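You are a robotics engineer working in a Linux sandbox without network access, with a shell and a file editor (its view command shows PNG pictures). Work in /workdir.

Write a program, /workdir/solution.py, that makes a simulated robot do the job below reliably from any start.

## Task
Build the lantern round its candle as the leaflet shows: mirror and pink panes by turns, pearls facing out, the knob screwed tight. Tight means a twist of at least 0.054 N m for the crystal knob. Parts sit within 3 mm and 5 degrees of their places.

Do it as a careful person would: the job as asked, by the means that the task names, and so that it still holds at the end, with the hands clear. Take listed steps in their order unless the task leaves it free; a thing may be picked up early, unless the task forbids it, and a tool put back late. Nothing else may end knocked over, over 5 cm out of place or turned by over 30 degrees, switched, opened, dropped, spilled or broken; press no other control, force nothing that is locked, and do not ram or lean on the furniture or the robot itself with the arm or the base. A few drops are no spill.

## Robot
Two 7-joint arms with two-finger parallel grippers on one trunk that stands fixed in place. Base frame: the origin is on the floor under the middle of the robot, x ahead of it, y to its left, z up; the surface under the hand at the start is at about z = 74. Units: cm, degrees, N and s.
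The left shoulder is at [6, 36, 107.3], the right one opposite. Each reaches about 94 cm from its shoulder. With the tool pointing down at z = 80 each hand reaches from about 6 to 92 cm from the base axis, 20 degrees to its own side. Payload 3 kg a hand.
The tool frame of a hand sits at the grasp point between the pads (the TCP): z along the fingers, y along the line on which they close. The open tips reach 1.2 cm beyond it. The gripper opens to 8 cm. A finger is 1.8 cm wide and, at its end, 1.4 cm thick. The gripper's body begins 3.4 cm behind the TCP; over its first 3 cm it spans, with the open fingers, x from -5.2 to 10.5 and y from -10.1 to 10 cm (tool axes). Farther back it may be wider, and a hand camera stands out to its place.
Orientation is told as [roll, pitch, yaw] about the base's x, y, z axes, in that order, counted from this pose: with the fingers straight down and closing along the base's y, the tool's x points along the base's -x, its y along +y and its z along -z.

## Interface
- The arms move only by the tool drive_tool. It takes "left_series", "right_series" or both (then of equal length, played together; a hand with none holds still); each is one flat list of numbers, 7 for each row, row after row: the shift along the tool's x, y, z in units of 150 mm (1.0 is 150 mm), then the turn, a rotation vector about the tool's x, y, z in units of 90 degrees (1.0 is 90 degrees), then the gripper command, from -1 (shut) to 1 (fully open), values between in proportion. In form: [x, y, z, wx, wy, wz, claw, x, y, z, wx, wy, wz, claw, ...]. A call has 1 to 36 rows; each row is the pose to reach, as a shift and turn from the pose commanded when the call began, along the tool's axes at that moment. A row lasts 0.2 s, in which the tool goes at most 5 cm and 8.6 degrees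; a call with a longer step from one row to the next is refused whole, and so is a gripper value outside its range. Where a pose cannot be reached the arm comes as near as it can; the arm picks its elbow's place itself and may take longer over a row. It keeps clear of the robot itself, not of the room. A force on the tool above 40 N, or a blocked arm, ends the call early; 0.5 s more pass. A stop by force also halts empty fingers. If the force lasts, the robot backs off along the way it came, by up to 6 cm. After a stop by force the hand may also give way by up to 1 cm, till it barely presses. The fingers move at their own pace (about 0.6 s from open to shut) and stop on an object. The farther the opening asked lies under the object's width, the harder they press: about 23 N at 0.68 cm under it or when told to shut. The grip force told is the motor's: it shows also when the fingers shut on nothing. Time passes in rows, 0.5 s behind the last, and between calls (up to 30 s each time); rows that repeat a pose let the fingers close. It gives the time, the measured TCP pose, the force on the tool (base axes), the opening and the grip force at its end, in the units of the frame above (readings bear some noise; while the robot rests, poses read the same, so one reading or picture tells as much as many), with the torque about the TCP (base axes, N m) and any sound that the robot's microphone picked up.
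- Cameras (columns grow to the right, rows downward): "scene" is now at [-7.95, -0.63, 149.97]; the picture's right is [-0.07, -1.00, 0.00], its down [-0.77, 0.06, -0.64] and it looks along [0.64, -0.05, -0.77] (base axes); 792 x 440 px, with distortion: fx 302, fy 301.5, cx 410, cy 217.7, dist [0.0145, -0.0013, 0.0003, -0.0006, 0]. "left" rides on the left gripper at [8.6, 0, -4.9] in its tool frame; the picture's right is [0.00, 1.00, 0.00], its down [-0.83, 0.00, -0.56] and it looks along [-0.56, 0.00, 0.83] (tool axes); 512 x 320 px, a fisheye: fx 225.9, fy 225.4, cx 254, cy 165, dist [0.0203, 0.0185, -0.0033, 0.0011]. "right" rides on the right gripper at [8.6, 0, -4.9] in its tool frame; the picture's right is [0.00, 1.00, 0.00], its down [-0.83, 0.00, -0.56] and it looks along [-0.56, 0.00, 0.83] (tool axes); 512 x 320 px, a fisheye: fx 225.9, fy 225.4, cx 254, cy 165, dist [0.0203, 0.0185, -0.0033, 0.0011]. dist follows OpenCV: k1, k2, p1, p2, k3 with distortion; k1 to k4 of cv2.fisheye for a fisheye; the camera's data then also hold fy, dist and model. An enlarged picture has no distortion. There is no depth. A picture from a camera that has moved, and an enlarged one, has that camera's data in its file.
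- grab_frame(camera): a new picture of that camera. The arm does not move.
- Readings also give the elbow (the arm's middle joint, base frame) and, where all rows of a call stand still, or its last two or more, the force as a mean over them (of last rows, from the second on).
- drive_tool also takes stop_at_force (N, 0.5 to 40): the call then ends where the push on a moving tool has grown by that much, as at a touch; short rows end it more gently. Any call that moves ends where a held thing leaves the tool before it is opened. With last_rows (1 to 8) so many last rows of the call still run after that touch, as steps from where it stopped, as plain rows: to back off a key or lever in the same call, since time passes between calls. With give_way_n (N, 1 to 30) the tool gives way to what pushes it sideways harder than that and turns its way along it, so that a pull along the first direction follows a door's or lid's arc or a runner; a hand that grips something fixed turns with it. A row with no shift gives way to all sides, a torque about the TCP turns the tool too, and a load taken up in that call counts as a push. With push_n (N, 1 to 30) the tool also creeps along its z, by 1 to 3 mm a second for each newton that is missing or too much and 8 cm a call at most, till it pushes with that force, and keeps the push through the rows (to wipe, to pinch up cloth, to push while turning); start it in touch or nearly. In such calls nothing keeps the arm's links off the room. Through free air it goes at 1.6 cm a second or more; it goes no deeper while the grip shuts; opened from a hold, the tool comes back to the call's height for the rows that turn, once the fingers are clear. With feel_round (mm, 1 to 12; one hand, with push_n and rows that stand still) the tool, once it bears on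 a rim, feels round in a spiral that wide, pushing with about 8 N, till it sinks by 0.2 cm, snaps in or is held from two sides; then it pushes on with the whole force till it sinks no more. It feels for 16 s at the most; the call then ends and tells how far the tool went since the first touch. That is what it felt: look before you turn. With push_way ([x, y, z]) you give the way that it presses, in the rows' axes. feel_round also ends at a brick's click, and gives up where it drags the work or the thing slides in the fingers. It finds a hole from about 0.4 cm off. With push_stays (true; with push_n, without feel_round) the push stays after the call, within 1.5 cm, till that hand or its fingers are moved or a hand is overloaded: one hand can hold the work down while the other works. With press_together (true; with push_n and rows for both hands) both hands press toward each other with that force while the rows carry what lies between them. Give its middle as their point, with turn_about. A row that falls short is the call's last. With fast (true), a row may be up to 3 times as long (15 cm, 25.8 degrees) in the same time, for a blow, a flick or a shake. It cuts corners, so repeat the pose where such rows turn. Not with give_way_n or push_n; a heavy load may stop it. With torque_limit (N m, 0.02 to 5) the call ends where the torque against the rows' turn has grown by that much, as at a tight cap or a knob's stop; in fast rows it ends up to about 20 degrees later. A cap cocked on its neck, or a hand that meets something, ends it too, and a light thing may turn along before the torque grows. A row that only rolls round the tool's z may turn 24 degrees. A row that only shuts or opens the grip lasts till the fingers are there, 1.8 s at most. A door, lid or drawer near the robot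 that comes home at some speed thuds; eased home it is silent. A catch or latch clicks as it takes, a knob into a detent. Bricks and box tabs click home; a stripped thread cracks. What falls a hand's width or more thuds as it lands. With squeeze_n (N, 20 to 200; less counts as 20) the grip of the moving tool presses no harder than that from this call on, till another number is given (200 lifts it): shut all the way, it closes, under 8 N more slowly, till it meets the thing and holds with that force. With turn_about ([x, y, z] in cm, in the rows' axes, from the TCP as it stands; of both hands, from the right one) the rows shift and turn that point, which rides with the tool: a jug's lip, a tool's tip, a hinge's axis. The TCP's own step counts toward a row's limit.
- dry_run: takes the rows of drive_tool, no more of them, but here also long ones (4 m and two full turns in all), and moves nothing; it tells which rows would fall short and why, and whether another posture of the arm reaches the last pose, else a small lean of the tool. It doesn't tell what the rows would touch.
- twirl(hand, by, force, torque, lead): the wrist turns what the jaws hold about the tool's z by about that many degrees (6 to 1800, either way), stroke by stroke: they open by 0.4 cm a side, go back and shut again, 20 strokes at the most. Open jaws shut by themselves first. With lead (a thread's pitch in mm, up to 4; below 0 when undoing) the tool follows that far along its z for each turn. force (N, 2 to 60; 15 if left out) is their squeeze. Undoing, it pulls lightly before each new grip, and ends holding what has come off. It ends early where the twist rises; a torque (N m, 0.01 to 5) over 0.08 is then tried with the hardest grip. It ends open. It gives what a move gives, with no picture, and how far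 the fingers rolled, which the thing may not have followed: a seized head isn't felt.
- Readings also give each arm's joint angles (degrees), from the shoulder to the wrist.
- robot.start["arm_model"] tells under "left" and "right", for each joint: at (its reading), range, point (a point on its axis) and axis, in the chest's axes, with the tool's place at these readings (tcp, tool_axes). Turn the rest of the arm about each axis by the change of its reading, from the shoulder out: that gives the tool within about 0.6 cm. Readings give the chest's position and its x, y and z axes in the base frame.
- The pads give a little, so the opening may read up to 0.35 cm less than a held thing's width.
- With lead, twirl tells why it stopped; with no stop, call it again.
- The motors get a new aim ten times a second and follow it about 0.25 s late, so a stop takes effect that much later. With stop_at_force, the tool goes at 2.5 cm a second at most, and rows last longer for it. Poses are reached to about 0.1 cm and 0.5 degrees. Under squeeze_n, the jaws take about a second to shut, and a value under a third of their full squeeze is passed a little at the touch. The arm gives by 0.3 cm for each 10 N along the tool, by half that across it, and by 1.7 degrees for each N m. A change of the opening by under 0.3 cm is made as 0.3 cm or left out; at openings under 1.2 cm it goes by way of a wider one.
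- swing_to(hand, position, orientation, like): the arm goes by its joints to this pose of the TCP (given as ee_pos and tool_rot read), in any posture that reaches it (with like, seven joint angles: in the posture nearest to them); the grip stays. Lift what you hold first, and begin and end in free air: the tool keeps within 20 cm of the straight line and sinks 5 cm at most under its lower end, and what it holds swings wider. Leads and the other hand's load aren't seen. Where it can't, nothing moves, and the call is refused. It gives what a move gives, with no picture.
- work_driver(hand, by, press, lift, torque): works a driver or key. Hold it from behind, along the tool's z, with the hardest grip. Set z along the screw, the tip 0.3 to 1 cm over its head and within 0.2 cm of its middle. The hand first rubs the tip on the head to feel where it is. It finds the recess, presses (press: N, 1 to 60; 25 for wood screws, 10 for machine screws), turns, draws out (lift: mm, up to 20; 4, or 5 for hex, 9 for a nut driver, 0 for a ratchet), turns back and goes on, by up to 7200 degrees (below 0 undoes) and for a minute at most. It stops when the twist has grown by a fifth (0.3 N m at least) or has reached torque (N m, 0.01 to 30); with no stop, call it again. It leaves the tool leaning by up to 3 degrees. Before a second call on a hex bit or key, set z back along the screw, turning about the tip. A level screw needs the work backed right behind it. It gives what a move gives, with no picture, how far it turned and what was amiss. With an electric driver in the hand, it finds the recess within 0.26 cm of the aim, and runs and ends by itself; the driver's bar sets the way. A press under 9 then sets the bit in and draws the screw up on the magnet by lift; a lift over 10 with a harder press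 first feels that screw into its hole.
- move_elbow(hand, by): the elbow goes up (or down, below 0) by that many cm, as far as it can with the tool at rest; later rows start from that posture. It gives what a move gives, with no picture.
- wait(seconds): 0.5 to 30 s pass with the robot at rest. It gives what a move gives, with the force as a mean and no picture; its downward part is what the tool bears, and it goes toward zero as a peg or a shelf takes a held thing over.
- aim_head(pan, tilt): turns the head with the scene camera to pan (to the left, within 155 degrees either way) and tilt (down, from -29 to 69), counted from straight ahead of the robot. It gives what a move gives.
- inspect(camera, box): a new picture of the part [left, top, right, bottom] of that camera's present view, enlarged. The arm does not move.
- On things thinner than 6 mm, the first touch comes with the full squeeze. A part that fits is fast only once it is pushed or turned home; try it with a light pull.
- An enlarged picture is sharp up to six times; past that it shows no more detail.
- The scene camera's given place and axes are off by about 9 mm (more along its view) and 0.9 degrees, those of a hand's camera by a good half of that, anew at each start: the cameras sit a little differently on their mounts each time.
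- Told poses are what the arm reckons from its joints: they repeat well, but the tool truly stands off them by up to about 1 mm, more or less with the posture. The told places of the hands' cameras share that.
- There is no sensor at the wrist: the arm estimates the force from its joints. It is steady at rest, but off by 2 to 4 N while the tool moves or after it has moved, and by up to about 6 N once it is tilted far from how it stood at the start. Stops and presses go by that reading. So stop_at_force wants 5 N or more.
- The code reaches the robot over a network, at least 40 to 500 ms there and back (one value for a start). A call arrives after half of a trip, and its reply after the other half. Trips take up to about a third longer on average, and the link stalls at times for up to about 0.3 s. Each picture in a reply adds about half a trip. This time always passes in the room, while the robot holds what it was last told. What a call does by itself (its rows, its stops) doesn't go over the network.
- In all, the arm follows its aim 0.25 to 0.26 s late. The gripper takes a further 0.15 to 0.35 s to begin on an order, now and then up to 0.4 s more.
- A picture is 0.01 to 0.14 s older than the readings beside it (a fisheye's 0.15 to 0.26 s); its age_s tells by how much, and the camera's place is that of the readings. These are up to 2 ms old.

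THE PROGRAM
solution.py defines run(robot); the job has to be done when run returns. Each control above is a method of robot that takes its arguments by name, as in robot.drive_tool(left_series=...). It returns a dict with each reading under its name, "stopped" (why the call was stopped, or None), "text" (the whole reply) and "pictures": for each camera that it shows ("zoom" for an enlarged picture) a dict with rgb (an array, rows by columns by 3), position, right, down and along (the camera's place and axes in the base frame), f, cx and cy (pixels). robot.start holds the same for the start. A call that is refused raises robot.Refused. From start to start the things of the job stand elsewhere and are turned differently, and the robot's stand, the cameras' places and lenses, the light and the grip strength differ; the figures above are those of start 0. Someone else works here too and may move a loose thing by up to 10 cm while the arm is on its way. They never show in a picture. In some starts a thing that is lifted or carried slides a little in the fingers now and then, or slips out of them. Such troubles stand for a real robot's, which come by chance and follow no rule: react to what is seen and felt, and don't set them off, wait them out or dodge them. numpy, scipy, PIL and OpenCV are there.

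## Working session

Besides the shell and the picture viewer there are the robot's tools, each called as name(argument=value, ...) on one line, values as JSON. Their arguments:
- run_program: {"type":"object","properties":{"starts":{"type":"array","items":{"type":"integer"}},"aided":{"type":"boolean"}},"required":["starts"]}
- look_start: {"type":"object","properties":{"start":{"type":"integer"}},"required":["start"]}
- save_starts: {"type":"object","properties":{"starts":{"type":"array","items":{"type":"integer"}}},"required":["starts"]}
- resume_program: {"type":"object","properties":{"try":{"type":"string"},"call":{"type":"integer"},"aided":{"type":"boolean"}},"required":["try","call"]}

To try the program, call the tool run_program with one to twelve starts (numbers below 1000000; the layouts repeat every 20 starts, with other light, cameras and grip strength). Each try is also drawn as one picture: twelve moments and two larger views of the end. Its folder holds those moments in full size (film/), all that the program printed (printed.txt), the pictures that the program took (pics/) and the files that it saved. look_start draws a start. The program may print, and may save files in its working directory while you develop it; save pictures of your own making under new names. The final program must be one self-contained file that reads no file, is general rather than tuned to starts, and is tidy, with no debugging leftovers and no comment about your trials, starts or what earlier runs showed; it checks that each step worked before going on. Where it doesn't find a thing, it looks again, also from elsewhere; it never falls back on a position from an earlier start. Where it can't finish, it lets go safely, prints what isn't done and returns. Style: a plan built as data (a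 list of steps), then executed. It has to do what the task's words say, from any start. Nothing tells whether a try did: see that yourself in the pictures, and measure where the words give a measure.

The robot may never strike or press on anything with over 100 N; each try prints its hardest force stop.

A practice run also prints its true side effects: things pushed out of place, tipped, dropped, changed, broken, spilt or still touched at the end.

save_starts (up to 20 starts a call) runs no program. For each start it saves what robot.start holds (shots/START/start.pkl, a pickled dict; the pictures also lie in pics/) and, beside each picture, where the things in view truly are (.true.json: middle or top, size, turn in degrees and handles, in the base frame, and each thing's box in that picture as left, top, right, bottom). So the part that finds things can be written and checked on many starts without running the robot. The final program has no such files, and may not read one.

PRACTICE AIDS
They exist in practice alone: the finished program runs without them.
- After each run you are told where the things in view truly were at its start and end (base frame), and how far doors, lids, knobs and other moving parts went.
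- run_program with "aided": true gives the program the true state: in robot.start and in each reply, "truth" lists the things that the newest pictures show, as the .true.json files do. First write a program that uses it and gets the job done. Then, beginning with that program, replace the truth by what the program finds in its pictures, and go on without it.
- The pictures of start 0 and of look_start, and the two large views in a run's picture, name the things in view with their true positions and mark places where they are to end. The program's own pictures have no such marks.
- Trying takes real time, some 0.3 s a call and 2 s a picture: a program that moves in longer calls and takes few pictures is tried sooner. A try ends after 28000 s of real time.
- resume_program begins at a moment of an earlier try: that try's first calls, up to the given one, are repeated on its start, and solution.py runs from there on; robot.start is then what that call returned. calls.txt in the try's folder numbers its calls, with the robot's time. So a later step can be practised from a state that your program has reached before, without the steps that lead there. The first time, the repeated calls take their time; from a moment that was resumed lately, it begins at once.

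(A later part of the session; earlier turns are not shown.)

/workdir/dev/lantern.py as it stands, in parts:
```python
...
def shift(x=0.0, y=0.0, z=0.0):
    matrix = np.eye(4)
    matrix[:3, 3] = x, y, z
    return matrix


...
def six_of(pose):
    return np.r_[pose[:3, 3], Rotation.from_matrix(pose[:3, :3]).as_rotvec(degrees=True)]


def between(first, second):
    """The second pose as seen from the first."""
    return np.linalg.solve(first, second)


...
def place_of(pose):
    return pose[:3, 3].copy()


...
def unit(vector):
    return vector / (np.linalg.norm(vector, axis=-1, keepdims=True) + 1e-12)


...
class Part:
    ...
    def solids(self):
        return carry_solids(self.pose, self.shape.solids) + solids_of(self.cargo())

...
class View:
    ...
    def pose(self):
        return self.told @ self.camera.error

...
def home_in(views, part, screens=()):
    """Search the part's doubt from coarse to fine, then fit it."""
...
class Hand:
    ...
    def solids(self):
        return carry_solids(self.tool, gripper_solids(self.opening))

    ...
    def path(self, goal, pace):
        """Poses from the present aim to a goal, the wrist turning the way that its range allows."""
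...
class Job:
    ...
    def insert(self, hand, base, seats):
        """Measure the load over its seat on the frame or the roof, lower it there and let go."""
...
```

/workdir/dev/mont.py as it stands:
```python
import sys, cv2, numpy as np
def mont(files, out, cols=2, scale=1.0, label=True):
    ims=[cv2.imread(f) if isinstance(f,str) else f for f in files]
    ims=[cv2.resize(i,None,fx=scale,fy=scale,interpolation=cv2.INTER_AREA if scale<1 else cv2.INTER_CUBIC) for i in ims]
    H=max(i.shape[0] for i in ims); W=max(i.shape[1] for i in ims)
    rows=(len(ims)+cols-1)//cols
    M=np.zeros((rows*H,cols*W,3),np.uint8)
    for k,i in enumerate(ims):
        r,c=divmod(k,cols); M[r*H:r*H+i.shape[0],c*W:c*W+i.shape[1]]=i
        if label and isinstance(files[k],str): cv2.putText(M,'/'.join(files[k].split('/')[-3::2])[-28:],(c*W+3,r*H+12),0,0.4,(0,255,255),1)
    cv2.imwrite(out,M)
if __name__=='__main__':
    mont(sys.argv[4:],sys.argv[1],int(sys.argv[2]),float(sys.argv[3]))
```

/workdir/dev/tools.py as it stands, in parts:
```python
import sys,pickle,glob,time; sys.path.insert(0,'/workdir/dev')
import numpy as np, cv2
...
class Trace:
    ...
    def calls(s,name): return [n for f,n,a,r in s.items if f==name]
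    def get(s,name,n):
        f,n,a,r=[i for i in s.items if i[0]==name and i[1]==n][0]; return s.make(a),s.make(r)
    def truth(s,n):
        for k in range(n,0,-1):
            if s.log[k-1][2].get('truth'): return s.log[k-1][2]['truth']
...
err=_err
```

View /workdir/start0/pics/000_scene.png

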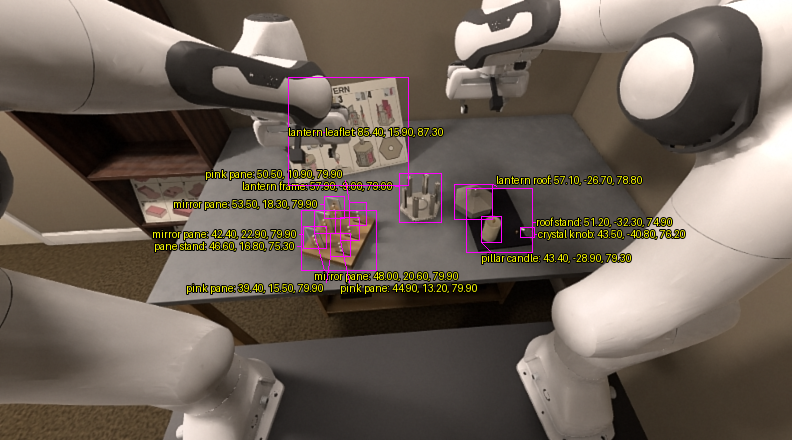

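```bash
cd /workdir && cut -c1-190 runs/013_start39/out.txt
```

```text
   [7] scan 0.8s: frame 0.29@67,6 0.21@62,-18 0.18@57,4
   [7] scan 1.2s: frame 0.31@67,6 0.19@62,-18 0.17@57,5
   [7] scan 1.0s: frame 0.30@67,6 0.16@57,5 0.14@60,28
   [7] scan 1.4s: stand 0.29@55,-26 0.20@30,-31 0.19@93,13
   [7] scan 2.3s: stand 0.38@62,27 0.28@55,-26 0.26@93,13
   [7] scan 1.8s: stand 0.37@62,27 0.25@93,13 0.21@93,17
   [7] scan 0.1s: candle 0.59@54,-23 0.28@62,7 0.19@31,-54
   [7] scan 0.2s: candle 0.57@54,-23 0.27@62,7 0.25@56,30
   [7] scan 0.1s: candle 0.26@64,7 0.23@56,30 0.22@90,41
   [7] scan 0.4s: roof 0.34@70,-19 0.18@52,-26 0.17@64,5
   [7] scan 0.7s: roof 0.32@70,-19 0.19@64,6 0.17@52,-26
   [7] scan 0.5s: roof 0.18@64,6 0.16@89,23 0.15@69,-19
Done: look the table over
   [10] scan 2.3s: frame 0.26@65,7 0.17@89,34
   [14] identify 0.7s: frame 0.90/478 err -0.67 -0.35 0.50 yaw 0.3 tilt 0.0/0
   [18] home_in 0.5s: frame 0.90/489 err -0.81 -0.15 0.28 yaw 0.3 tilt 0.3/0
   [21] home_in 0.5s: frame 0.93/540 err -0.48 -0.59 0.51 yaw 0.3 tilt 0.4/0
   [24] home_in 0.5s: frame 0.91/451 err -0.03 -0.81 0.29 yaw 0.3 tilt 0.4/0
   [25] drive_tool: right hand out of reach, approached as far as the arm can: row 5 (row 5: the arm is stretched; short by 0.5 cm and 1.0 degrees)
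   [28] home_in 0.6s: frame 0.87/491 err 0.00 -0.58 0.70 yaw 0.3 tilt 0.4/0
   [31] home_in 0.5s: frame 0.91/506 err 0.46 -0.11 0.66 yaw 0.3 tilt 0.3/0
   [31] measure_camera 0.2s: [ 0.14  0.11  0.66 -0.34  0.02  0.13] frame 0.91/2477 err -0.09 -0.09 0.11 yaw 0.2 tilt 0.0/0
Done: measure how the right camera sits
   [36] scan 2.4s: frame 0.34@65,8 0.19@95,36
   [39] identify 0.6s: frame 0.78/485 err -0.27 0.59 -0.84 yaw 0.6 tilt 0.0/0
   [42] home_in 0.6s: frame 0.93/450 err -0.18 0.52 -0.83 yaw 0.7 tilt 0.7/0
   [45] home_in 0.5s: frame 0.90/538 err -0.00 0.55 -0.80 yaw 0.6 tilt 0.7/0
   [48] home_in 0.5s: frame 0.87/487 err 0.43 0.13 -0.76 yaw 0.7 tilt 0.5/0
   [52] home_in 0.5s: frame 0.87/492 err 0.26 0.57 -0.68 yaw 0.5 tilt 0.6/0
   [55] home_in 0.5s: frame 0.89/507 err 0.44 -0.29 -0.69 yaw 0.5 tilt 0.6/0
   [55] measure_camera 0.2s: [-0.39  0.34 -0.68 -0.6  -0.25 -0.01] frame 0.82/2469 err -0.08 0.01 0.10 yaw 0.5 tilt 0.0/0
Done: measure how the left camera sits
   [60] scan 0.4s: candle 0.60@54,-21 0.45@94,-2
   [66] identify 0.5s: candle 0.97/224 err -0.06 -0.10 0.13 yaw 0.0 tilt 0.0/0
   [70] home_in 0.3s: frame 0.88/519 err -0.10 0.16 0.13 yaw 0.5 tilt 0.0/0
   [74] home_in 0.2s: candle 0.92/110 err -0.06 -0.10 0.13 yaw 0.0 tilt 0.0/0
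   [76] feel right x1 short 0.07 (enough 0.30) at [ 53.35 -20.56  81.19] t 132.1
   [85] fit_pair 0.9s: frame 0.79/928 err -0.10 -0.11 0.07 yaw 0.3 tilt 0.0/0 | candle 0.88/189 err -0.04 -0.11 0.12 yaw 0.0 tilt 0.3/0
   [87] feel right x1 short 0.29 (enough 0.47) at [65.22  7.81 81.33] t 151.7
   [94] fit_pair 0.8s: frame 0.82/948 err -0.09 -0.09 0.10 yaw 0.2 tilt 0.0/0 | candle 0.83/202 err -0.04 -0.06 0.17 yaw 0.0 tilt 0.1/0
Done: stand the candle in the ring
   [99] scan 5.9s: stand 0.35@60,28 0.23@86,56
   [105] identify 1.1s: stand 0.84/440 err -0.05 -0.00 0.04 yaw -0.3 tilt 0.0/0
   [114] home_in 0.8s: stand 0.84/660 err -0.06 -0.00 0.05 yaw -0.2 tilt 0.0/0
   [114] read_slot 0.0s: (-4, -6) pink pane 0.00/0 err -0.05 0.06 0.05 yaw -0.2 tilt 0.0/0
   [114] read_slot 0.0s: (4, -6) mirror pane 0.00/0 err -0.08 -0.00 0.05 yaw -0.2 tilt 0.0/0
   [114] read_slot 0.0s: (-4, 0) mirror pane 0.00/0 err 1.57 -7.86 0.05 yaw -0.2 tilt 0.0/0
   [114] read_slot 0.0s: (4, 0) mirror pane 0.00/0 err -0.06 -0.03 0.05 yaw -0.2 tilt 0.0/0
   [114] read_slot 0.0s: (-4, 6) mirror pane 0.00/0 err 1.60 -7.88 0.05 yaw -0.2 tilt 0.0/0
   [114] read_slot 0.0s: (4, 6) mirror pane 0.00/0 err -0.03 -0.05 0.05 yaw -0.2 tilt 0.0/0
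   [117] home_in 0.4s: frame 0.90/402 err -0.11 -0.08 0.08 yaw 0.2 tilt 0.0/0
   [121] home_in 0.3s: stand 0.96/171 err -0.03 -0.03 0.05 yaw -0.3 tilt 0.0/0
   [123] feel left x1 short 0.11 (enough 0.30) at [65.39 33.61 83.63] t 214.4
   [132] fit_pair 0.9s: frame 0.87/896 err -0.11 -0.02 0.09 yaw 0.4 tilt 0.0/0 | mirror pane 0.81/267 err -0.07 0.01 0.02 yaw 0.8 tilt 0.3/0
   [134] feel left x1 short 0.41 (enough 0.75) at [68.74 11.11 84.26] t 236.0
   [142] fit_pair 1.0s: frame 0.88/881 err -0.08 -0.02 0.14 yaw 0.4 tilt 0.0/0 | mirror pane 0.83/147 err -0.03 -0.05 0.14 yaw 0.4 tilt 0.1/0
Done: slide a mirror pane into side 1
   [146] home_in 0.4s: frame 0.91/386 err -0.12 -0.11 0.10 yaw 0.2 tilt 0.0/0
   [150] home_in 0.4s: stand 0.98/153 err -0.08 0.01 0.05 yaw -0.3 tilt 0.0/0
   [152] feel left x1 short 0.07 (enough 0.30) at [59.5  32.53 83.72] t 261.6
   [161] fit_pair 1.0s: frame 0.85/870 err -0.09 0.05 0.10 yaw 0.4 tilt 0.0/0 | mirror pane 0.84/284 err -0.11 0.04 0.14 yaw 0.9 tilt 0.4/0
   [163] feel left x1 short 0.32 (enough 0.61) at [60.65  9.44 84.29] t 282.3
   [171] fit_pair 0.9s: frame 0.87/859 err -0.07 0.06 0.13 yaw 0.4 tilt 0.0/0 | mirror pane 0.88/165 err -0.05 -0.06 0.13 yaw 0.4 tilt 0.9/0
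Done: slide a mirror pane into side 3
   [175] home_in 0.4s: frame 0.92/369 err -0.11 -0.08 0.08 yaw 0.2 tilt 0.0/0
   [179] home_in 0.3s: stand 0.98/188 err -0.08 0.02 0.05 yaw -0.3 tilt 0.0/0
   [181] feel left x1 short 0.07 (enough 0.30) at [53.7  31.36 83.64] t 307.8
   [190] fit_pair 1.1s: frame 0.88/809 err -0.10 -0.04 0.11 yaw 0.5 tilt 0.0/0 | mirror pane 0.90/347 err -0.03 -0.06 0.06 yaw 0.4 tilt 0.3/0
   [192] feel left x1 short 0.33 (enough 0.63) at [66.14  3.22 84.2 ] t 329.3
   [200] fit_pair 1.1s: frame 0.90/768 err -0.11 -0.01 0.08 yaw 0.5 tilt 0.0/0 | mirror pane 0.92/252 err -0.07 -0.01 0.08 yaw 0.5 tilt 0.2/0
Done: slide a mirror pane into side 5
   [204] home_in 0.4s: frame 0.94/327 err -0.11 -0.08 0.07 yaw 0.2 tilt 0.0/0
   [208] home_in 0.3s: stand 1.00/211 err -0.13 -0.02 0.05 yaw -0.3 tilt 0.0/0
   [210] feel left x1 short 0.04 (enough 0.30) at [66.93 25.9  83.63] t 357.0
   [219] fit_pair 1.1s: frame 0.84/733 err -0.02 0.06 0.10 yaw 0.4 tilt 0.0/0 | pink pane 0.88/366 err 0.03 0.03 0.05 yaw 0.0 tilt 0.3/0
   [221] feel left x1 short 0.41 (enough 0.70) at [64.24 12.57 84.26] t 377.4
   [229] fit_pair 1.0s: frame 0.88/729 err -0.04 0.09 0.13 yaw 0.4 tilt 0.0/0 | pink pane 0.76/192 err -0.08 0.09 0.12 yaw -0.6 tilt 0.3/0
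Done: slide a pink pane into side 2
   [234] home_in 0.4s: frame 0.94/327 err -0.12 -0.09 0.09 yaw 0.2 tilt 0.0/0
   [238] home_in 0.3s: stand 1.00/216 err -0.15 -0.01 0.05 yaw -0.3 tilt 0.0/0
   [240] feel left x1 short 0.08 (enough 0.30) at [61.07 24.66 83.57] t 406.9
   [249] fit_pair 1.1s: frame 0.84/727 err -0.13 0.02 0.09 yaw 0.4 tilt 0.0/0 | pink pane 0.85/366 err -0.13 0.01 0.06 yaw 0.6 tilt 0.1/0
   [251] feel left x1 short 0.39 (enough 0.69) at [61.6   4.66 84.2 ] t 426.2
   [258] fit_pair 1.0s: frame 0.86/720 err -0.12 0.00 0.10 yaw 0.4 tilt 0.0/0 | pink pane 0.78/212 err -0.11 0.04 0.09 yaw 0.4 tilt 0.1/0
Done: slide a pink pane into side 4
   [263] home_in 0.4s: frame 0.95/325 err -0.12 -0.11 0.10 yaw 0.2 tilt 0.0/0
   [268] home_in 0.3s: stand 0.99/216 err -0.17 0.03 0.05 yaw -0.3 tilt 0.0/0
   [270] feel left x1 short 0.05 (enough 0.30) at [55.21 23.51 83.64] t 453.1
   [279] fit_pair 1.1s: frame 0.87/737 err -0.02 -0.02 0.06 yaw 0.4 tilt 0.0/0 | pink pane 0.85/368 err 0.09 0.13 -0.04 yaw 0.5 tilt 0.7/1
   [281] feel left x1 short 0.37 (enough 0.67) at [69.73  6.27 84.25] t 475.0
   [289] fit_pair 1.0s: frame 0.88/740 err -0.08 -0.05 0.05 yaw -0.3 tilt 0.0/0 | pink pane 0.80/152 err -0.01 0.10 0.02 yaw 0.4 tilt 1.1/0
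Done: slide a pink pane into side 6
   [294] scan 1.9s: roof 0.28@69,15 0.28@68,-17
   [301] identify 1.9s: roof 0.30/303 err -1.57 29.64 0.40 yaw -18.7 tilt 7.2/8
   [308] identify 1.9s: roof 0.88/447 err -0.08 -0.11 0.04 yaw -0.9 tilt 8.2/8
   [311] home_in 0.4s: frame 0.92/380 err -0.09 0.12 0.06 yaw -0.3 tilt 0.0/0
   [315] home_in 0.3s: roof 0.92/210 err -0.06 -0.14 0.08 yaw -0.9 tilt 8.3/8
   [317] feel right x1 short 0.04 (enough 0.30) at [ 68.49 -16.86  81.26] t 536.2
   [326] fit_pair 1.2s: frame 0.69/472 err -0.13 0.04 0.10 yaw -0.4 tilt 0.0/0 | roof 0.86/333 err -0.06 -0.09 0.07 yaw -0.2 tilt 0.7/1
   [328] feel right x1 short 0.45 (enough 0.80) at [65.21  7.82 89.67] t 552.8
   [336] fit_pair 1.1s: frame 0.80/206 err -0.14 0.03 0.11 yaw -0.4 tilt 0.0/0 | roof 0.87/422 err -0.02 -0.14 0.10 yaw -0.4 tilt 0.2/0
Done: put the roof on
   [340] scan 7.0s: knob 0.44@78,10 0.43@53,-27
   [342] drive_tool: right hand out of reach, approached as far as the arm can: row 10 (row 10: the arm is stretched; short by 0.9 cm and 0.0 degrees)
   [346] drive_tool: right hand out of reach, approached as far as the arm can: row 2 (row 2: the arm is stretched; short by 0.9 cm and 7.0 degrees)
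  set the knob on the stud: the right hand did not get to [ 78.   4. 102.]: it is out of reach
   [350] scan 7.4s: knob 0.47@81,-50 0.44@77,10
   [357] identify 1.3s: knob 0.19/187 err 26.31 -21.19 -1.06 yaw -82.0 tilt 80.0/80
   [362] drive_tool: right hand out of reach, approached as far as the arm can: row 4 (row 4: the arm is stretched; short by 0.5 cm and 4.0 degrees)
  set the knob on the stud: the right hand did not get to [ 77.   3. 103.]: it is out of reach
   [366] scan 7.6s: knob 0.49@81,-50 0.44@78,10
   [373] identify 1.1s: knob 0.24/174 err 29.95 -24.00 0.11 yaw -60.6 tilt 80.0/80
   [374] drive_tool: right hand out of reach, approached as far as the arm can: row 17 (row 17: the arm is stretched; short by 1.6 cm and 1.0 degrees)
   [377] drive_tool: right hand out of reach, approached as far as the arm can: row 2 (row 2: the arm is stretched; short by 0.8 cm and 8.0 degrees)
  set the knob on the stud: the right hand did not get to [ 78.   4. 102.]: it is out of reach
   [381] scan 6.7s: knob 0.44@81,-50 0.43@78,11
   [388] identify 1.1s: knob 0.20/174 err 29.76 -22.14 -0.09 yaw -57.1 tilt 80.0/80
   [389] drive_tool: right hand out of reach, approached as far as the arm can: row 16 (row 16: the arm is stretched; short by 1.1 cm and 1.0 degrees)
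   [393] drive_tool: right hand out of reach, approached as far as the arm can: row 2 (row 2: the arm is stretched; short by 0.9 cm and 8.0 degrees)
  set the knob on the stud: the right hand did not get to [ 78.   4. 103.]: it is out of reach
   [396] scan 6.9s: knob 0.44@89,-1 0.43@78,11
   [397] drive_tool: right hand out of reach, approached as far as the arm can: row 9 (row 9: the arm is stretched; short by 0.4 cm and 0.0 degrees)
   [401] drive_tool: right hand out of reach, approached as far as the arm can: row 1 (row 1: the arm is stretched; short by 0.6 cm and 4.0 degrees)
  set the knob on the stud: the right hand did not get to [ 87.  -7. 102.]: it is out of reach
Not done: set the knob on the stud; screw the knob tight; take the hands away
```

```bash
cd /workdir && cut -c1-190 runs/013_start38/out.txt | sed -n '1,150p'
```

```text
   [7] scan 0.9s: frame 0.42@62,-2 0.19@60,-6 0.17@64,-5
   [7] scan 1.1s: frame 0.37@62,-2 0.19@84,12 0.17@87,23
   [7] scan 0.9s: frame 0.34@62,-2 0.17@84,12 0.16@85,22
   [7] scan 1.3s: stand 0.27@53,-24 0.25@64,-6 0.21@30,-32
   [7] scan 2.1s: stand 0.41@57,24 0.26@86,15 0.26@54,-24
   [7] scan 1.6s: stand 0.38@57,24 0.25@86,15 0.23@88,42
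   [7] scan 0.1s: candle 0.62@51,-22 0.31@60,-0 0.26@68,-4
   [7] scan 0.2s: candle 0.58@51,-22 0.28@59,-0 0.26@69,-4
   [7] scan 0.1s: candle 0.26@57,-1 0.23@61,-0 0.21@69,2
   [7] scan 0.4s: roof 0.42@67,-27 0.22@59,-1 0.20@69,-2
   [7] scan 0.6s: roof 0.37@67,-27 0.21@59,-1 0.19@69,-2
   [7] scan 0.5s: roof 0.17@59,-1 0.17@92,13 0.17@69,-2
Done: look the table over
   [11] scan 2.7s: frame 0.31@61,-3 0.20@87,23
   [14] identify 0.7s: frame 0.87/478 err -0.24 -0.31 0.56 yaw -0.9 tilt 0.0/0
   [17] home_in 0.5s: frame 0.87/497 err -0.43 -0.17 0.41 yaw -0.7 tilt 0.6/0
   [20] home_in 0.5s: frame 0.94/540 err -0.11 -0.40 0.54 yaw -0.9 tilt 0.4/0
   [23] home_in 0.5s: frame 0.90/450 err 0.16 -0.56 0.39 yaw -0.8 tilt 0.6/0
   [27] home_in 0.5s: frame 0.90/508 err 0.18 -0.29 0.66 yaw -1.0 tilt 0.3/0
   [30] home_in 0.5s: frame 0.92/506 err 0.32 -0.01 0.61 yaw -1.0 tilt 0.4/0
   [30] measure_camera 0.2s: [ 0.18 -0.11  0.54 -0.2   0.15 -0.87] frame 0.90/2498 err 0.04 -0.09 0.09 yaw -0.1 tilt 0.0/0
Done: measure how the right camera sits
   [34] scan 2.5s: frame 0.24@61,-2 0.21@92,-35
   [37] identify 0.7s: frame 0.82/505 err -0.24 -0.14 -0.50 yaw -0.0 tilt 0.0/0
   [41] home_in 0.6s: frame 0.87/446 err -0.03 -0.18 -0.47 yaw -0.2 tilt 0.6/0
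   [44] home_in 0.5s: frame 0.89/503 err -0.23 -0.07 -0.47 yaw -0.1 tilt 0.6/0
   [47] home_in 0.6s: frame 0.90/516 err -0.14 -0.12 -0.48 yaw -0.1 tilt 0.5/0
   [50] home_in 0.5s: frame 0.87/494 err -0.17 0.19 -0.39 yaw 0.0 tilt 0.4/0
   [54] home_in 0.6s: frame 0.83/501 err 0.09 0.02 -0.44 yaw -0.0 tilt 0.5/0
   [54] measure_camera 0.2s: [-0.17  0.24 -0.4  -0.37  0.45  0.07] frame 0.85/2467 err -0.09 -0.10 0.08 yaw 0.1 tilt 0.0/0
Done: measure how the left camera sits
   [58] scan 0.5s: candle 0.59@51,-22 0.27@62,-2
   [64] identify 0.5s: candle 0.92/223 err 0.11 -0.02 0.15 yaw 0.0 tilt 0.0/0
   [68] home_in 0.3s: frame 0.91/488 err -0.06 -0.01 0.13 yaw 0.1 tilt 0.0/0
   [72] home_in 0.2s: candle 0.84/110 err 0.12 -0.05 0.15 yaw 0.0 tilt 0.0/0
   [74] feel right x1 short 0.02 (enough 0.30) at [ 50.61 -22.15  81.13] t 124.8
   [83] fit_pair 0.8s: frame 0.80/903 err 0.05 -0.10 0.09 yaw -0.0 tilt 0.0/0 | candle 0.80/187 err 0.05 -0.07 0.14 yaw 0.0 tilt 1.1/0
   [85] feel right x1 short 0.42 (enough 0.56) at [61.67 -2.3  81.37] t 145.0
   [92] fit_pair 0.8s: frame 0.81/923 err 0.06 -0.11 0.08 yaw -0.1 tilt 0.0/0 | candle 0.82/202 err 0.07 -0.07 0.15 yaw 0.0 tilt 0.1/0
Done: stand the candle in the ring
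   [97] scan 6.2s: stand 0.29@57,23 0.23@84,60
   [103] identify 0.9s: stand 0.83/440 err -0.07 -0.07 -0.01 yaw 0.8 tilt 0.0/0
   [112] home_in 0.8s: stand 0.82/660 err -0.06 -0.07 -0.00 yaw 0.7 tilt 0.0/0
   [112] read_slot 0.0s: (-4, -6) pink pane 0.00/0 err -0.04 0.01 -0.00 yaw 0.7 tilt 0.0/0
   [112] read_slot 0.0s: (4, -6) mirror pane 0.00/0 err -0.11 -0.02 -0.00 yaw 0.7 tilt 0.0/0
   [112] read_slot 0.0s: (-4, 0) pink pane 0.00/0 err -0.01 -0.04 -0.00 yaw 0.7 tilt 0.0/0
   [112] read_slot 0.0s: (4, 0) mirror pane 0.00/0 err -0.08 -0.07 -0.00 yaw 0.7 tilt 0.0/0
   [112] read_slot 0.0s: (-4, 6) pink pane 0.00/0 err 0.01 -0.09 -0.00 yaw 0.7 tilt 0.0/0
   [112] read_slot 0.0s: (4, 6) mirror pane 0.00/0 err -0.05 -0.12 -0.00 yaw 0.7 tilt 0.0/0
   [115] home_in 0.4s: frame 0.91/409 err 0.03 -0.07 0.09 yaw -0.1 tilt 0.0/0
   [119] home_in 0.3s: stand 0.95/173 err -0.01 -0.12 -0.00 yaw 0.7 tilt 0.0/0
   [121] feel left x1 short 0.05 (enough 0.30) at [63.41 25.94 83.63] t 206.8
   [131] fit_pair 0.9s: frame 0.85/897 err -0.13 -0.13 0.06 yaw 0.1 tilt 0.0/0 | mirror pane 0.90/271 err -0.16 -0.15 0.10 yaw -0.5 tilt 0.2/0
   [133] feel left x1 short 0.27 (enough 0.57) at [65.46  0.59 84.19] t 229.0
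   [141] fit_pair 0.9s: frame 0.89/884 err -0.09 -0.13 0.08 yaw 0.1 tilt 0.0/0 | mirror pane 0.88/148 err -0.06 -0.09 0.09 yaw 0.1 tilt 0.3/0
Done: slide a mirror pane into side 1
   [145] home_in 0.4s: frame 0.93/392 err 0.04 -0.10 0.07 yaw -0.1 tilt 0.0/0
   [149] home_in 0.3s: stand 0.99/154 err -0.09 -0.05 -0.00 yaw 0.7 tilt 0.0/0
   [151] feel left x1 short 0.04 (enough 0.30) at [57.37 26.49 83.61] t 256.3
   [160] fit_pair 0.9s: frame 0.64/862 err -0.12 -0.04 0.09 yaw 0.2 tilt 0.0/0 | mirror pane 0.78/290 err 0.07 0.23 -0.09 yaw 1.3 tilt 1.6/0
   [165] fit_pair 0.8s: frame 0.83/868 err -0.10 -0.03 0.09 yaw 0.0 tilt 0.0/0 | mirror pane 0.82/285 err -0.07 -0.16 0.13 yaw 1.6 tilt 0.8/2
   [170] fit_pair 0.9s: frame 0.82/869 err -0.10 -0.02 0.08 yaw 0.1 tilt 0.0/0 | mirror pane 0.64/303 err -0.36 -0.40 -0.09 yaw -0.5 tilt 1.8/1
   [175] fit_pair 0.9s: frame 0.81/879 err -0.10 -0.02 0.08 yaw 0.1 tilt 0.0/0 | mirror pane 0.91/257 err -0.06 0.00 0.07 yaw 0.6 tilt 1.2/1
  slide a mirror pane into side 3: the mirror pane does not keep still over its place
   [180] home_in 0.3s: frame 0.91/392 err 0.03 -0.11 0.07 yaw -0.1 tilt 0.0/0
   [187] fit_pair 0.9s: frame 0.63/860 err -0.10 -0.02 0.11 yaw 0.1 tilt 0.0/0 | mirror pane 0.84/258 err 0.03 0.32 0.02 yaw 0.2 tilt 0.0/0
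   [192] fit_pair 1.0s: frame 0.64/854 err -0.11 -0.04 0.09 yaw 0.1 tilt 0.0/0 | mirror pane 0.78/306 err 0.09 0.57 0.06 yaw -0.1 tilt 2.2/0
   [197] fit_pair 0.9s: frame 0.83/862 err -0.11 -0.04 0.09 yaw 0.1 tilt 0.0/0 | mirror pane 0.84/254 err -0.10 0.06 0.08 yaw 0.1 tilt 2.7/2
   [203] fit_pair 1.0s: frame 0.83/862 err -0.10 -0.01 0.08 yaw 0.1 tilt 0.0/0 | mirror pane 0.89/260 err -0.04 0.08 0.04 yaw 0.2 tilt 0.3/1
   [205] feel left x1 short 0.33 (enough 0.65) at [57.21 -0.78 84.21] t 325.6
   [213] fit_pair 0.9s: frame 0.67/839 err -0.12 0.05 0.09 yaw 0.4 tilt 0.0/0 | mirror pane 0.86/145 err 0.13 0.44 -0.21 yaw 0.1 tilt 0.6/0
  slide a mirror pane into side 3: the mirror pane does not show in its place
   [217] home_in 0.3s: frame 0.88/391 err 0.02 -0.03 0.07 yaw 0.2 tilt 0.0/0
   [221] home_in 0.3s: stand 0.98/186 err -0.06 -0.05 -0.00 yaw 0.8 tilt 0.0/0
   [223] feel left x1 short 0.07 (enough 0.30) at [51.41 27.06 83.66] t 351.6
   [232] fit_pair 0.9s: frame 0.78/861 err -0.11 0.04 0.09 yaw 0.3 tilt 0.0/0 | mirror pane 0.67/305 err -0.35 -0.40 -0.12 yaw -1.6 tilt 0.5/0
   [237] fit_pair 0.9s: frame 0.79/876 err -0.11 0.04 0.09 yaw 0.4 tilt 0.0/0 | mirror pane 0.91/252 err -0.10 -0.02 0.09 yaw 0.1 tilt 0.9/0
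   [242] fit_pair 0.9s: frame 0.63/863 err -0.12 0.06 0.09 yaw 0.4 tilt 0.0/0 | mirror pane 0.67/306 err -0.26 -0.26 -0.23 yaw -1.3 tilt 1.5/0
   [247] fit_pair 0.9s: frame 0.64/864 err -0.12 0.08 0.10 yaw 0.4 tilt 0.0/0 | mirror pane 0.73/314 err 0.05 0.14 -3.21 yaw 1.5 tilt 1.4/1
  slide a mirror pane into side 3: the mirror pane does not keep still over its place
   [252] home_in 0.4s: frame 0.89/392 err 0.02 -0.03 0.07 yaw 0.2 tilt 0.0/0
   [258] fit_pair 0.9s: frame 0.79/862 err -0.10 0.03 0.10 yaw 0.3 tilt 0.0/0 | mirror pane 0.68/295 err -0.32 -0.40 -0.13 yaw -1.6 tilt 0.4/0
   [263] fit_pair 0.8s: frame 0.65/880 err 0.04 -0.19 0.15 yaw 0.1 tilt 0.0/0 | mirror pane 0.65/307 err 0.04 -0.61 -2.40 yaw 1.5 tilt 1.7/0
   [268] fit_pair 0.9s: frame 0.80/865 err -0.08 0.06 0.09 yaw 0.3 tilt 0.0/0 | mirror pane 0.75/307 err 0.01 0.31 0.29 yaw 0.1 tilt 1.6/2
   [273] fit_pair 0.8s: frame 0.66/877 err 0.03 -0.19 0.15 yaw 0.2 tilt 0.0/0 | mirror pane 0.68/324 err -0.22 -0.14 -0.02 yaw -0.7 tilt 1.3/0
  slide a mirror pane into side 3: the mirror pane does not keep still over its place
   [278] home_in 0.3s: frame 0.89/392 err 0.02 -0.03 0.08 yaw 0.2 tilt 0.0/0
   [284] fit_pair 1.0s: frame 0.80/862 err -0.12 0.05 0.11 yaw 0.4 tilt 0.0/0 | mirror pane 0.67/289 err -0.34 -0.49 0.01 yaw -1.5 tilt 0.4/0
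   [289] fit_pair 0.8s: frame 0.66/881 err 0.07 -0.19 0.12 yaw 0.1 tilt 0.0/0 | mirror pane 0.66/296 err 0.13 -0.45 0.12 yaw 0.7 tilt 0.6/0
   [294] fit_pair 0.8s: frame 0.64/868 err -0.12 0.05 0.11 yaw 0.4 tilt 0.0/0 | mirror pane 0.62/318 err -0.14 -0.03 -0.03 yaw -0.6 tilt 2.5/1
   [299] fit_pair 0.9s: frame 0.63/879 err -0.14 0.05 0.11 yaw 0.4 tilt 0.0/0 | mirror pane 0.66/319 err -0.16 -0.06 -0.02 yaw -0.8 tilt 0.2/2
   [302] feel left x2 short 10.95 (enough 0.69) at [57.3  -0.56 94.89] t 443.5
  slide a mirror pane into side 3: the mirror pane stuck 10.6 cm over its place
   [307] feel left x2 short 2.28 (enough 0.50) at [51.3  27.02 85.64] t 451.6
Not done: slide a mirror pane into side 3; slide a mirror pane into side 5; slide a pink pane into side 2; slide a pink pane into side 4; slide a pink pane into side 6; put the roof on; set 
```

```bash
cd /workdir && cat > /tmp/a1.py <<'E'
import sys; sys.path.insert(0,'/workdir/dev')
from tools import *
for k in (33,34,36,38,39):
    T=Trace(f'013_start{k}')
    for n in T.calls('fit_pair'):
        (views,base,part),(b,p)=T.get('fit_pair',n)
        if 'pane' not in part.kind or part.doubt[2]<1: continue
        tr=T.truth(n); nom=replace(part,pose=part.pose@shift(z=1.4))
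        e=err(nom,tr); f=err(b,tr)
        own=home_in(views[:1],base,part.solids()); eo=err(own,tr)
        sight=unit(part.place-place_of(views[1].pose))@part.pose[:3,:3]
        print(k,n,views[0].camera.name,'nominal-truth (pane axes)',e[0]@nom.pose[:3,:3],f'yaw {e[1]:.1f} tilt {e[3]}','| own frame err',eo[0]@nom.pose[:3,:3],f'{own.share:.2f}','| fit',six_of(between(nom.pose,p.pose)),f'{p.share:.2f} face {abs(sight[1]):.2f}')
E
python3 /tmp/a1.py
```

```text
33 133 left nominal-truth (pane axes) [ 0.12 -0.01 -0.01] yaw 0.1 tilt 0 | own frame err [0.01 0.11 0.03] 0.81 | fit [-0.42  0.09 -0.3   0.12  0.74  0.59] 0.80 face 0.79
33 138 left nominal-truth (pane axes) [ 0.   -0.02 -0.07] yaw 0.1 tilt 1 | own frame err [-0.    0.13  0.04] 0.82 | fit [-0.34  0.1  -0.21  0.03 -0.03  0.53] 0.81 face 0.79
33 166 left nominal-truth (pane axes) [ 0.02 -0.03  0.03] yaw -0.6 tilt 0 | own frame err [-0.01 -0.14  0.07] 0.79 | fit [ 0.25 -0.03 -0.13 -0.17  0.16  0.6 ] 0.67 face 0.24
33 179 left nominal-truth (pane axes) [ 0.03 -0.    0.01] yaw 0.3 tilt 0 | own frame err [-0.03 -0.13  0.08] 0.79 | fit [-0.32 -0.04  0.39 -0.27 -0.14  1.05] 0.83 face 0.24
33 184 left nominal-truth (pane axes) [ 0.02 -0.07 -0.03] yaw 0.3 tilt 0 | own frame err [-0.04 -0.12  0.06] 0.80 | fit [ 0.22 -0.01 -0.16 -0.2   0.07  0.54] 0.70 face 0.25
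33 189 left nominal-truth (pane axes) [ 0.01  0.04 -0.02] yaw 0.3 tilt 0 | own frame err [-0.02 -0.12  0.06] 0.77 | fit [-0.32  0.02  0.4  -0.01 -0.99  1.26] 0.73 face 0.24
33 194 left nominal-truth (pane axes) [-0.04 -0.06  0.02] yaw -0.2 tilt 1 | own frame err [-0.03 -0.09  0.06] 0.80 | fit [ 0.13  0.02 -0.05 -0.16  0.55  0.62] 0.69 face 0.26
33 206 left nominal-truth (pane axes) [-0.04  0.02  0.03] yaw -0.5 tilt 0 | own frame err [-0.02 -0.12  0.08] 0.79 | fit [-0.32 -0.02  0.39 -0.27 -0.36  0.99] 0.84 face 0.24
33 211 left nominal-truth (pane axes) [ 0.01 -0.02 -0.01] yaw -0.5 tilt 0 | own frame err [-0.01 -0.12  0.06] 0.79 | fit [-0.3  -0.03  0.36 -0.38 -0.13  1.06] 0.81 face 0.25
33 224 left nominal-truth (pane axes) [-0.02  0.01 -0.01] yaw 0.3 tilt 0 | own frame err [-0.01 -0.11  0.07] 0.79 | fit [-0.3   0.    0.39 -0.35  0.01  1.  ] 0.84 face 0.24
33 229 left nominal-truth (pane axes) [0.03 0.02 0.04] yaw 0.3 tilt 0 | own frame err [-0.01 -0.13  0.04] 0.78 | fit [-0.37 -0.03  0.37 -0.42  0.5   1.06] 0.79 face 0.25
33 242 left nominal-truth (pane axes) [-0.   -0.02  0.04] yaw 0.3 tilt 0 | own frame err [-0.02 -0.11  0.07] 0.78 | fit [-0.31 -0.01  0.38 -0.27 -0.15  0.99] 0.84 face 0.24
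33 247 left nominal-truth (pane axes) [ 0.04  0.03 -0.01] yaw 0.3 tilt 0 | own frame err [-0.01 -0.12  0.04] 0.80 | fit [ 0.24 -0.02 -0.11 -0.23  0.24  0.66] 0.66 face 0.25
33 252 left nominal-truth (pane axes) [-0.05 -0.03  0.02] yaw -0.2 tilt 0 | own frame err [-0.01 -0.11  0.03] 0.79 | fit [ 0.2  -0.01 -0.08 -0.16  0.49  0.54] 0.69 face 0.25
33 280 left nominal-truth (pane axes) [ 0.   -0.08  0.02] yaw -0.4 tilt 0 | own frame err [-0.06 -0.05  0.09] 0.88 | fit [-0.09 -0.02  0.09  0.16  0.12  0.55] 0.89 face 0.83
33 310 left nominal-truth (pane axes) [ 0.05 -0.    1.34] yaw 0.3 tilt 0 | own frame err [-0.01 -0.03  0.08] 0.84 | fit [-0.03  0.   -1.29 -0.03 -0.17  0.56] 0.85 face 0.90
33 339 left nominal-truth (pane axes) [-0.03  0.07  0.04] yaw -0.3 tilt 0 | own frame err [-0.02 -0.07  0.08] 0.82 | fit [-0.   -0.09  0.06  0.61  0.77 -0.21] 0.65 face 0.67
33 368 left nominal-truth (pane axes) [0.09 0.02 0.07] yaw -0.4 tilt 0 | own frame err [-0.08 -0.02  0.09] 0.84 | fit [-0.08 -0.02  0.02  0.45  0.69 -0.27] 0.79 face 0.01
34 129 left nominal-truth (pane axes) [ 0.12 -0.    0.06] yaw -0.1 tilt 0 | own frame err [0.06 0.09 0.15] 0.77 | fit [-0.09  0.07  0.09  0.21 -0.12 -0.03] 0.89 face 0.83
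34 158 left nominal-truth (pane axes) [ 0.01 -0.08  0.06] yaw -0.6 tilt 0 | own frame err [ 0.06 -0.1   0.14] 0.76 | fit [ 0.03 -0.    0.05  0.12 -0.67  1.3 ] 0.73 face 0.17
34 190 left nominal-truth (pane axes) [ 0.01 -0.03  0.  ] yaw 0.2 tilt 0 | own frame err [-0.05  0.01  0.11] 0.87 | fit [-0.03 -0.    0.02  0.24 -0.11  0.3 ] 0.84 face 0.78
34 219 left nominal-truth (pane axes) [ 0.   -0.04  0.09] yaw 0.2 tilt 0 | own frame err [0.07 0.02 0.09] 0.75 | fit [ 0.04  0.06  0.02  0.11  0.02 -0.01] 0.86 face 0.86
34 250 left nominal-truth (pane axes) [0.03 0.02 0.08] yaw -0.7 tilt 1 | own frame err [-0.03 -0.1   0.13] 0.76 | fit [-0.03 -0.08  0.04 -0.05  0.47  0.19] 0.77 face 0.73
36 136 left nominal-truth (pane axes) [-0.11 -0.05 -0.01] yaw -0.2 tilt 0 | own frame err [ 0.05 -0.02  0.12] 0.90 | fit [ 0.12 -0.04  0.09  0.03 -0.2  -0.33] 0.94 face 0.95
36 167 left nominal-truth (pane axes) [-0.08 -0.04  0.04] yaw -0.4 tilt 0 | own frame err [-0.06 -0.05  0.1 ] 0.86 | fit [-0.05  0.02  0.08 -0.14 -0.28 -0.23] 0.89 face 0.31
38 131 left nominal-truth (pane axes) [ 0.1   0.05 -0.  ] yaw -0.3 tilt 0 | own frame err [-0.03  0.18  0.07] 0.80 | fit [-0.12  0.17  0.1   0.09  0.07 -0.28] 0.90 face 0.80
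38 160 left nominal-truth (pane axes) [ 0.02  0.05 -0.04] yaw -0.1 tilt 0 | own frame err [ 0.08 -0.1   0.08] 0.79 | fit [-0.27 -0.07 -0.04  0.38 -1.55  1.38] 0.78 face 0.24
38 165 left nominal-truth (pane axes) [0.03 0.07 0.04] yaw -0.1 tilt 2 | own frame err [ 0.05 -0.09  0.13] 0.79 | fit [ 0.14 -0.06  0.09 -0.08 -0.82  1.72] 0.82 face 0.26
38 170 left nominal-truth (pane axes) [ 0.01 -0.02  0.02] yaw 0.5 tilt 1 | own frame err [ 0.05 -0.1   0.12] 0.78 | fit [ 0.51 -0.15 -0.1  -0.29  0.91 -0.95] 0.64 face 0.27
38 175 left nominal-truth (pane axes) [ 0.02  0.04 -0.01] yaw 0.1 tilt 1 | own frame err [ 0.05 -0.09  0.09] 0.76 | fit [ 0.   -0.1   0.08  0.1  -0.35  0.47] 0.91 face 0.22
38 187 left nominal-truth (pane axes) [ 0.03 -0.    0.03] yaw -0.0 tilt 0 | own frame err [ 0.06 -0.09  0.11] 0.78 | fit [-0.33 -0.09 -0.01  0.17 -0.14  0.21] 0.84 face 0.24
38 192 left nominal-truth (pane axes) [0.07 0.   0.04] yaw -0.0 tilt 0 | own frame err [ 0.08 -0.08  0.08] 0.79 | fit [-0.63 -0.14  0.02 -0.44  1.97 -0.1 ] 0.78 face 0.25
38 197 left nominal-truth (pane axes) [ 0.04 -0.01  0.  ] yaw -0.0 tilt 2 | own frame err [ 0.08 -0.1   0.12] 0.79 | fit [-0.06 -0.11  0.07 -0.04 -0.57  0.16] 0.84 face 0.25
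38 203 left nominal-truth (pane axes) [ 0.03  0.04 -0.01] yaw -0.0 tilt 1 | own frame err [ 0.04 -0.09  0.11] 0.79 | fit [-0.09 -0.11  0.05  0.01 -0.33  0.18] 0.89 face 0.25
38 232 left nominal-truth (pane axes) [ 0.09 -0.01 -0.01] yaw -0.7 tilt 0 | own frame err [-0.01 -0.13  0.14] 0.75 | fit [ 0.42 -0.16 -0.1   0.09  0.36 -0.9 ] 0.67 face 0.24
38 237 left nominal-truth (pane axes) [ 0.07 -0.01 -0.03] yaw -0.7 tilt 0 | own frame err [-0.   -0.12  0.09] 0.77 | fit [-0.02 -0.09  0.12  0.26 -0.49  0.81] 0.91 face 0.22
38 242 left nominal-truth (pane axes) [ 0.05  0.01 -0.04] yaw -0.5 tilt 0 | own frame err [-0.02 -0.14  0.12] 0.78 | fit [ 0.29 -0.15 -0.19  0.22  1.07 -0.81] 0.67 face 0.25
38 247 left nominal-truth (pane axes) [ 0.1   0.08 -0.03] yaw -0.7 tilt 1 | own frame err [-0.04 -0.15  0.12] 0.78 | fit [-0.32 -0.06 -3.18  0.17 -0.38  2.17] 0.73 face 0.22
38 258 left nominal-truth (pane axes) [ 0.06 -0.01 -0.02] yaw -0.7 tilt 0 | own frame err [ 0.   -0.11  0.12] 0.77 | fit [ 0.44 -0.14 -0.11  0.16  0.31 -0.88] 0.68 face 0.24
38 263 left nominal-truth (pane axes) [ 0.04 -0.03 -0.03] yaw -0.7 tilt 0 | own frame err [-0.   -0.15  0.13] 0.79 | fit [ 0.5   0.29 -2.37  0.24 -1.59  2.15] 0.65 face 0.22
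38 268 left nominal-truth (pane axes) [ 0.07 -0.   -0.03] yaw 0.1 tilt 2 | own frame err [-0.03 -0.1   0.12] 0.76 | fit [-0.36 -0.12  0.3   0.01 -0.26 -0.03] 0.75 face 0.27
38 273 left nominal-truth (pane axes) [ 0.07 -0.01 -0.  ] yaw -0.6 tilt 0 | own frame err [ 0.01 -0.15  0.11] 0.80 | fit [ 0.15 -0.15 -0.02 -0.06  1.07 -0.08] 0.68 face 0.24
38 284 left nominal-truth (pane axes) [ 0.05  0.01 -0.04] yaw -0.6 tilt 0 | own frame err [-0.   -0.13  0.12] 0.76 | fit [ 0.53 -0.15  0.06  0.06  0.25 -0.85] 0.67 face 0.24
38 289 left nominal-truth (pane axes) [ 0.09  0.05 -0.01] yaw -0.1 tilt 0 | own frame err [-0.02 -0.15  0.14] 0.77 | fit [ 0.28  0.24  0.14  0.35 -0.49  0.77] 0.66 face 0.23
38 294 left nominal-truth (pane axes) [ 0.02  0.02 -0.04] yaw -0.6 tilt 1 | own frame err [-0.01 -0.13  0.11] 0.78 | fit [ 0.07 -0.13  0.01 -0.22  2.01 -0.  ] 0.62 face 0.25
38 299 left nominal-truth (pane axes) [ 0.04  0.01 -0.06] yaw -0.6 tilt 2 | own frame err [ 0.01 -0.14  0.11] 0.78 | fit [ 0.07 -0.14  0.04 -0.07  1.72 -0.21] 0.66 face 0.24
39 132 left nominal-truth (pane axes) [-0.05  0.1   0.07] yaw 0.0 tilt 0 | own frame err [0.06 0.1  0.09] 0.86 | fit [ 0.1  -0.05 -0.05 -0.26 -0.06  0.74] 0.81 face 0.83
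39 161 left nominal-truth (pane axes) [-0.07 -0.07  0.05] yaw 0.5 tilt 0 | own frame err [-0.02 -0.1   0.13] 0.82 | fit [ 0.07 -0.04  0.09  0.42  0.11  0.4 ] 0.84 face 0.17
39 190 left nominal-truth (pane axes) [-0.04 -0.11 -0.04] yaw 0.1 tilt 0 | own frame err [-0.11 -0.02  0.12] 0.89 | fit [-0.01  0.06  0.1   0.26 -0.19  0.36] 0.90 face 0.78
39 219 left nominal-truth (pane axes) [-0.07  0.12  0.02] yaw 0.1 tilt 0 | own frame err [ 0.01 -0.07  0.12] 0.85 | fit [ 0.04 -0.15  0.03  0.16  0.05 -0.08] 0.88 face 0.86
39 249 left nominal-truth (pane axes) [-0.03 -0.04  0.04] yaw 0.3 tilt 0 | own frame err [-0.1  -0.09  0.12] 0.85 | fit [-0.06 -0.05  0.02 -0.   -0.16  0.37] 0.85 face 0.73
39 279 left nominal-truth (pane axes) [-0.02 -0.06 -0.03] yaw 0.2 tilt 1 | own frame err [-0.03  0.01  0.1 ] 0.85 | fit [ 0.17  0.01 -0.01 -0.13  0.8   0.26] 0.85 face 0.10
```

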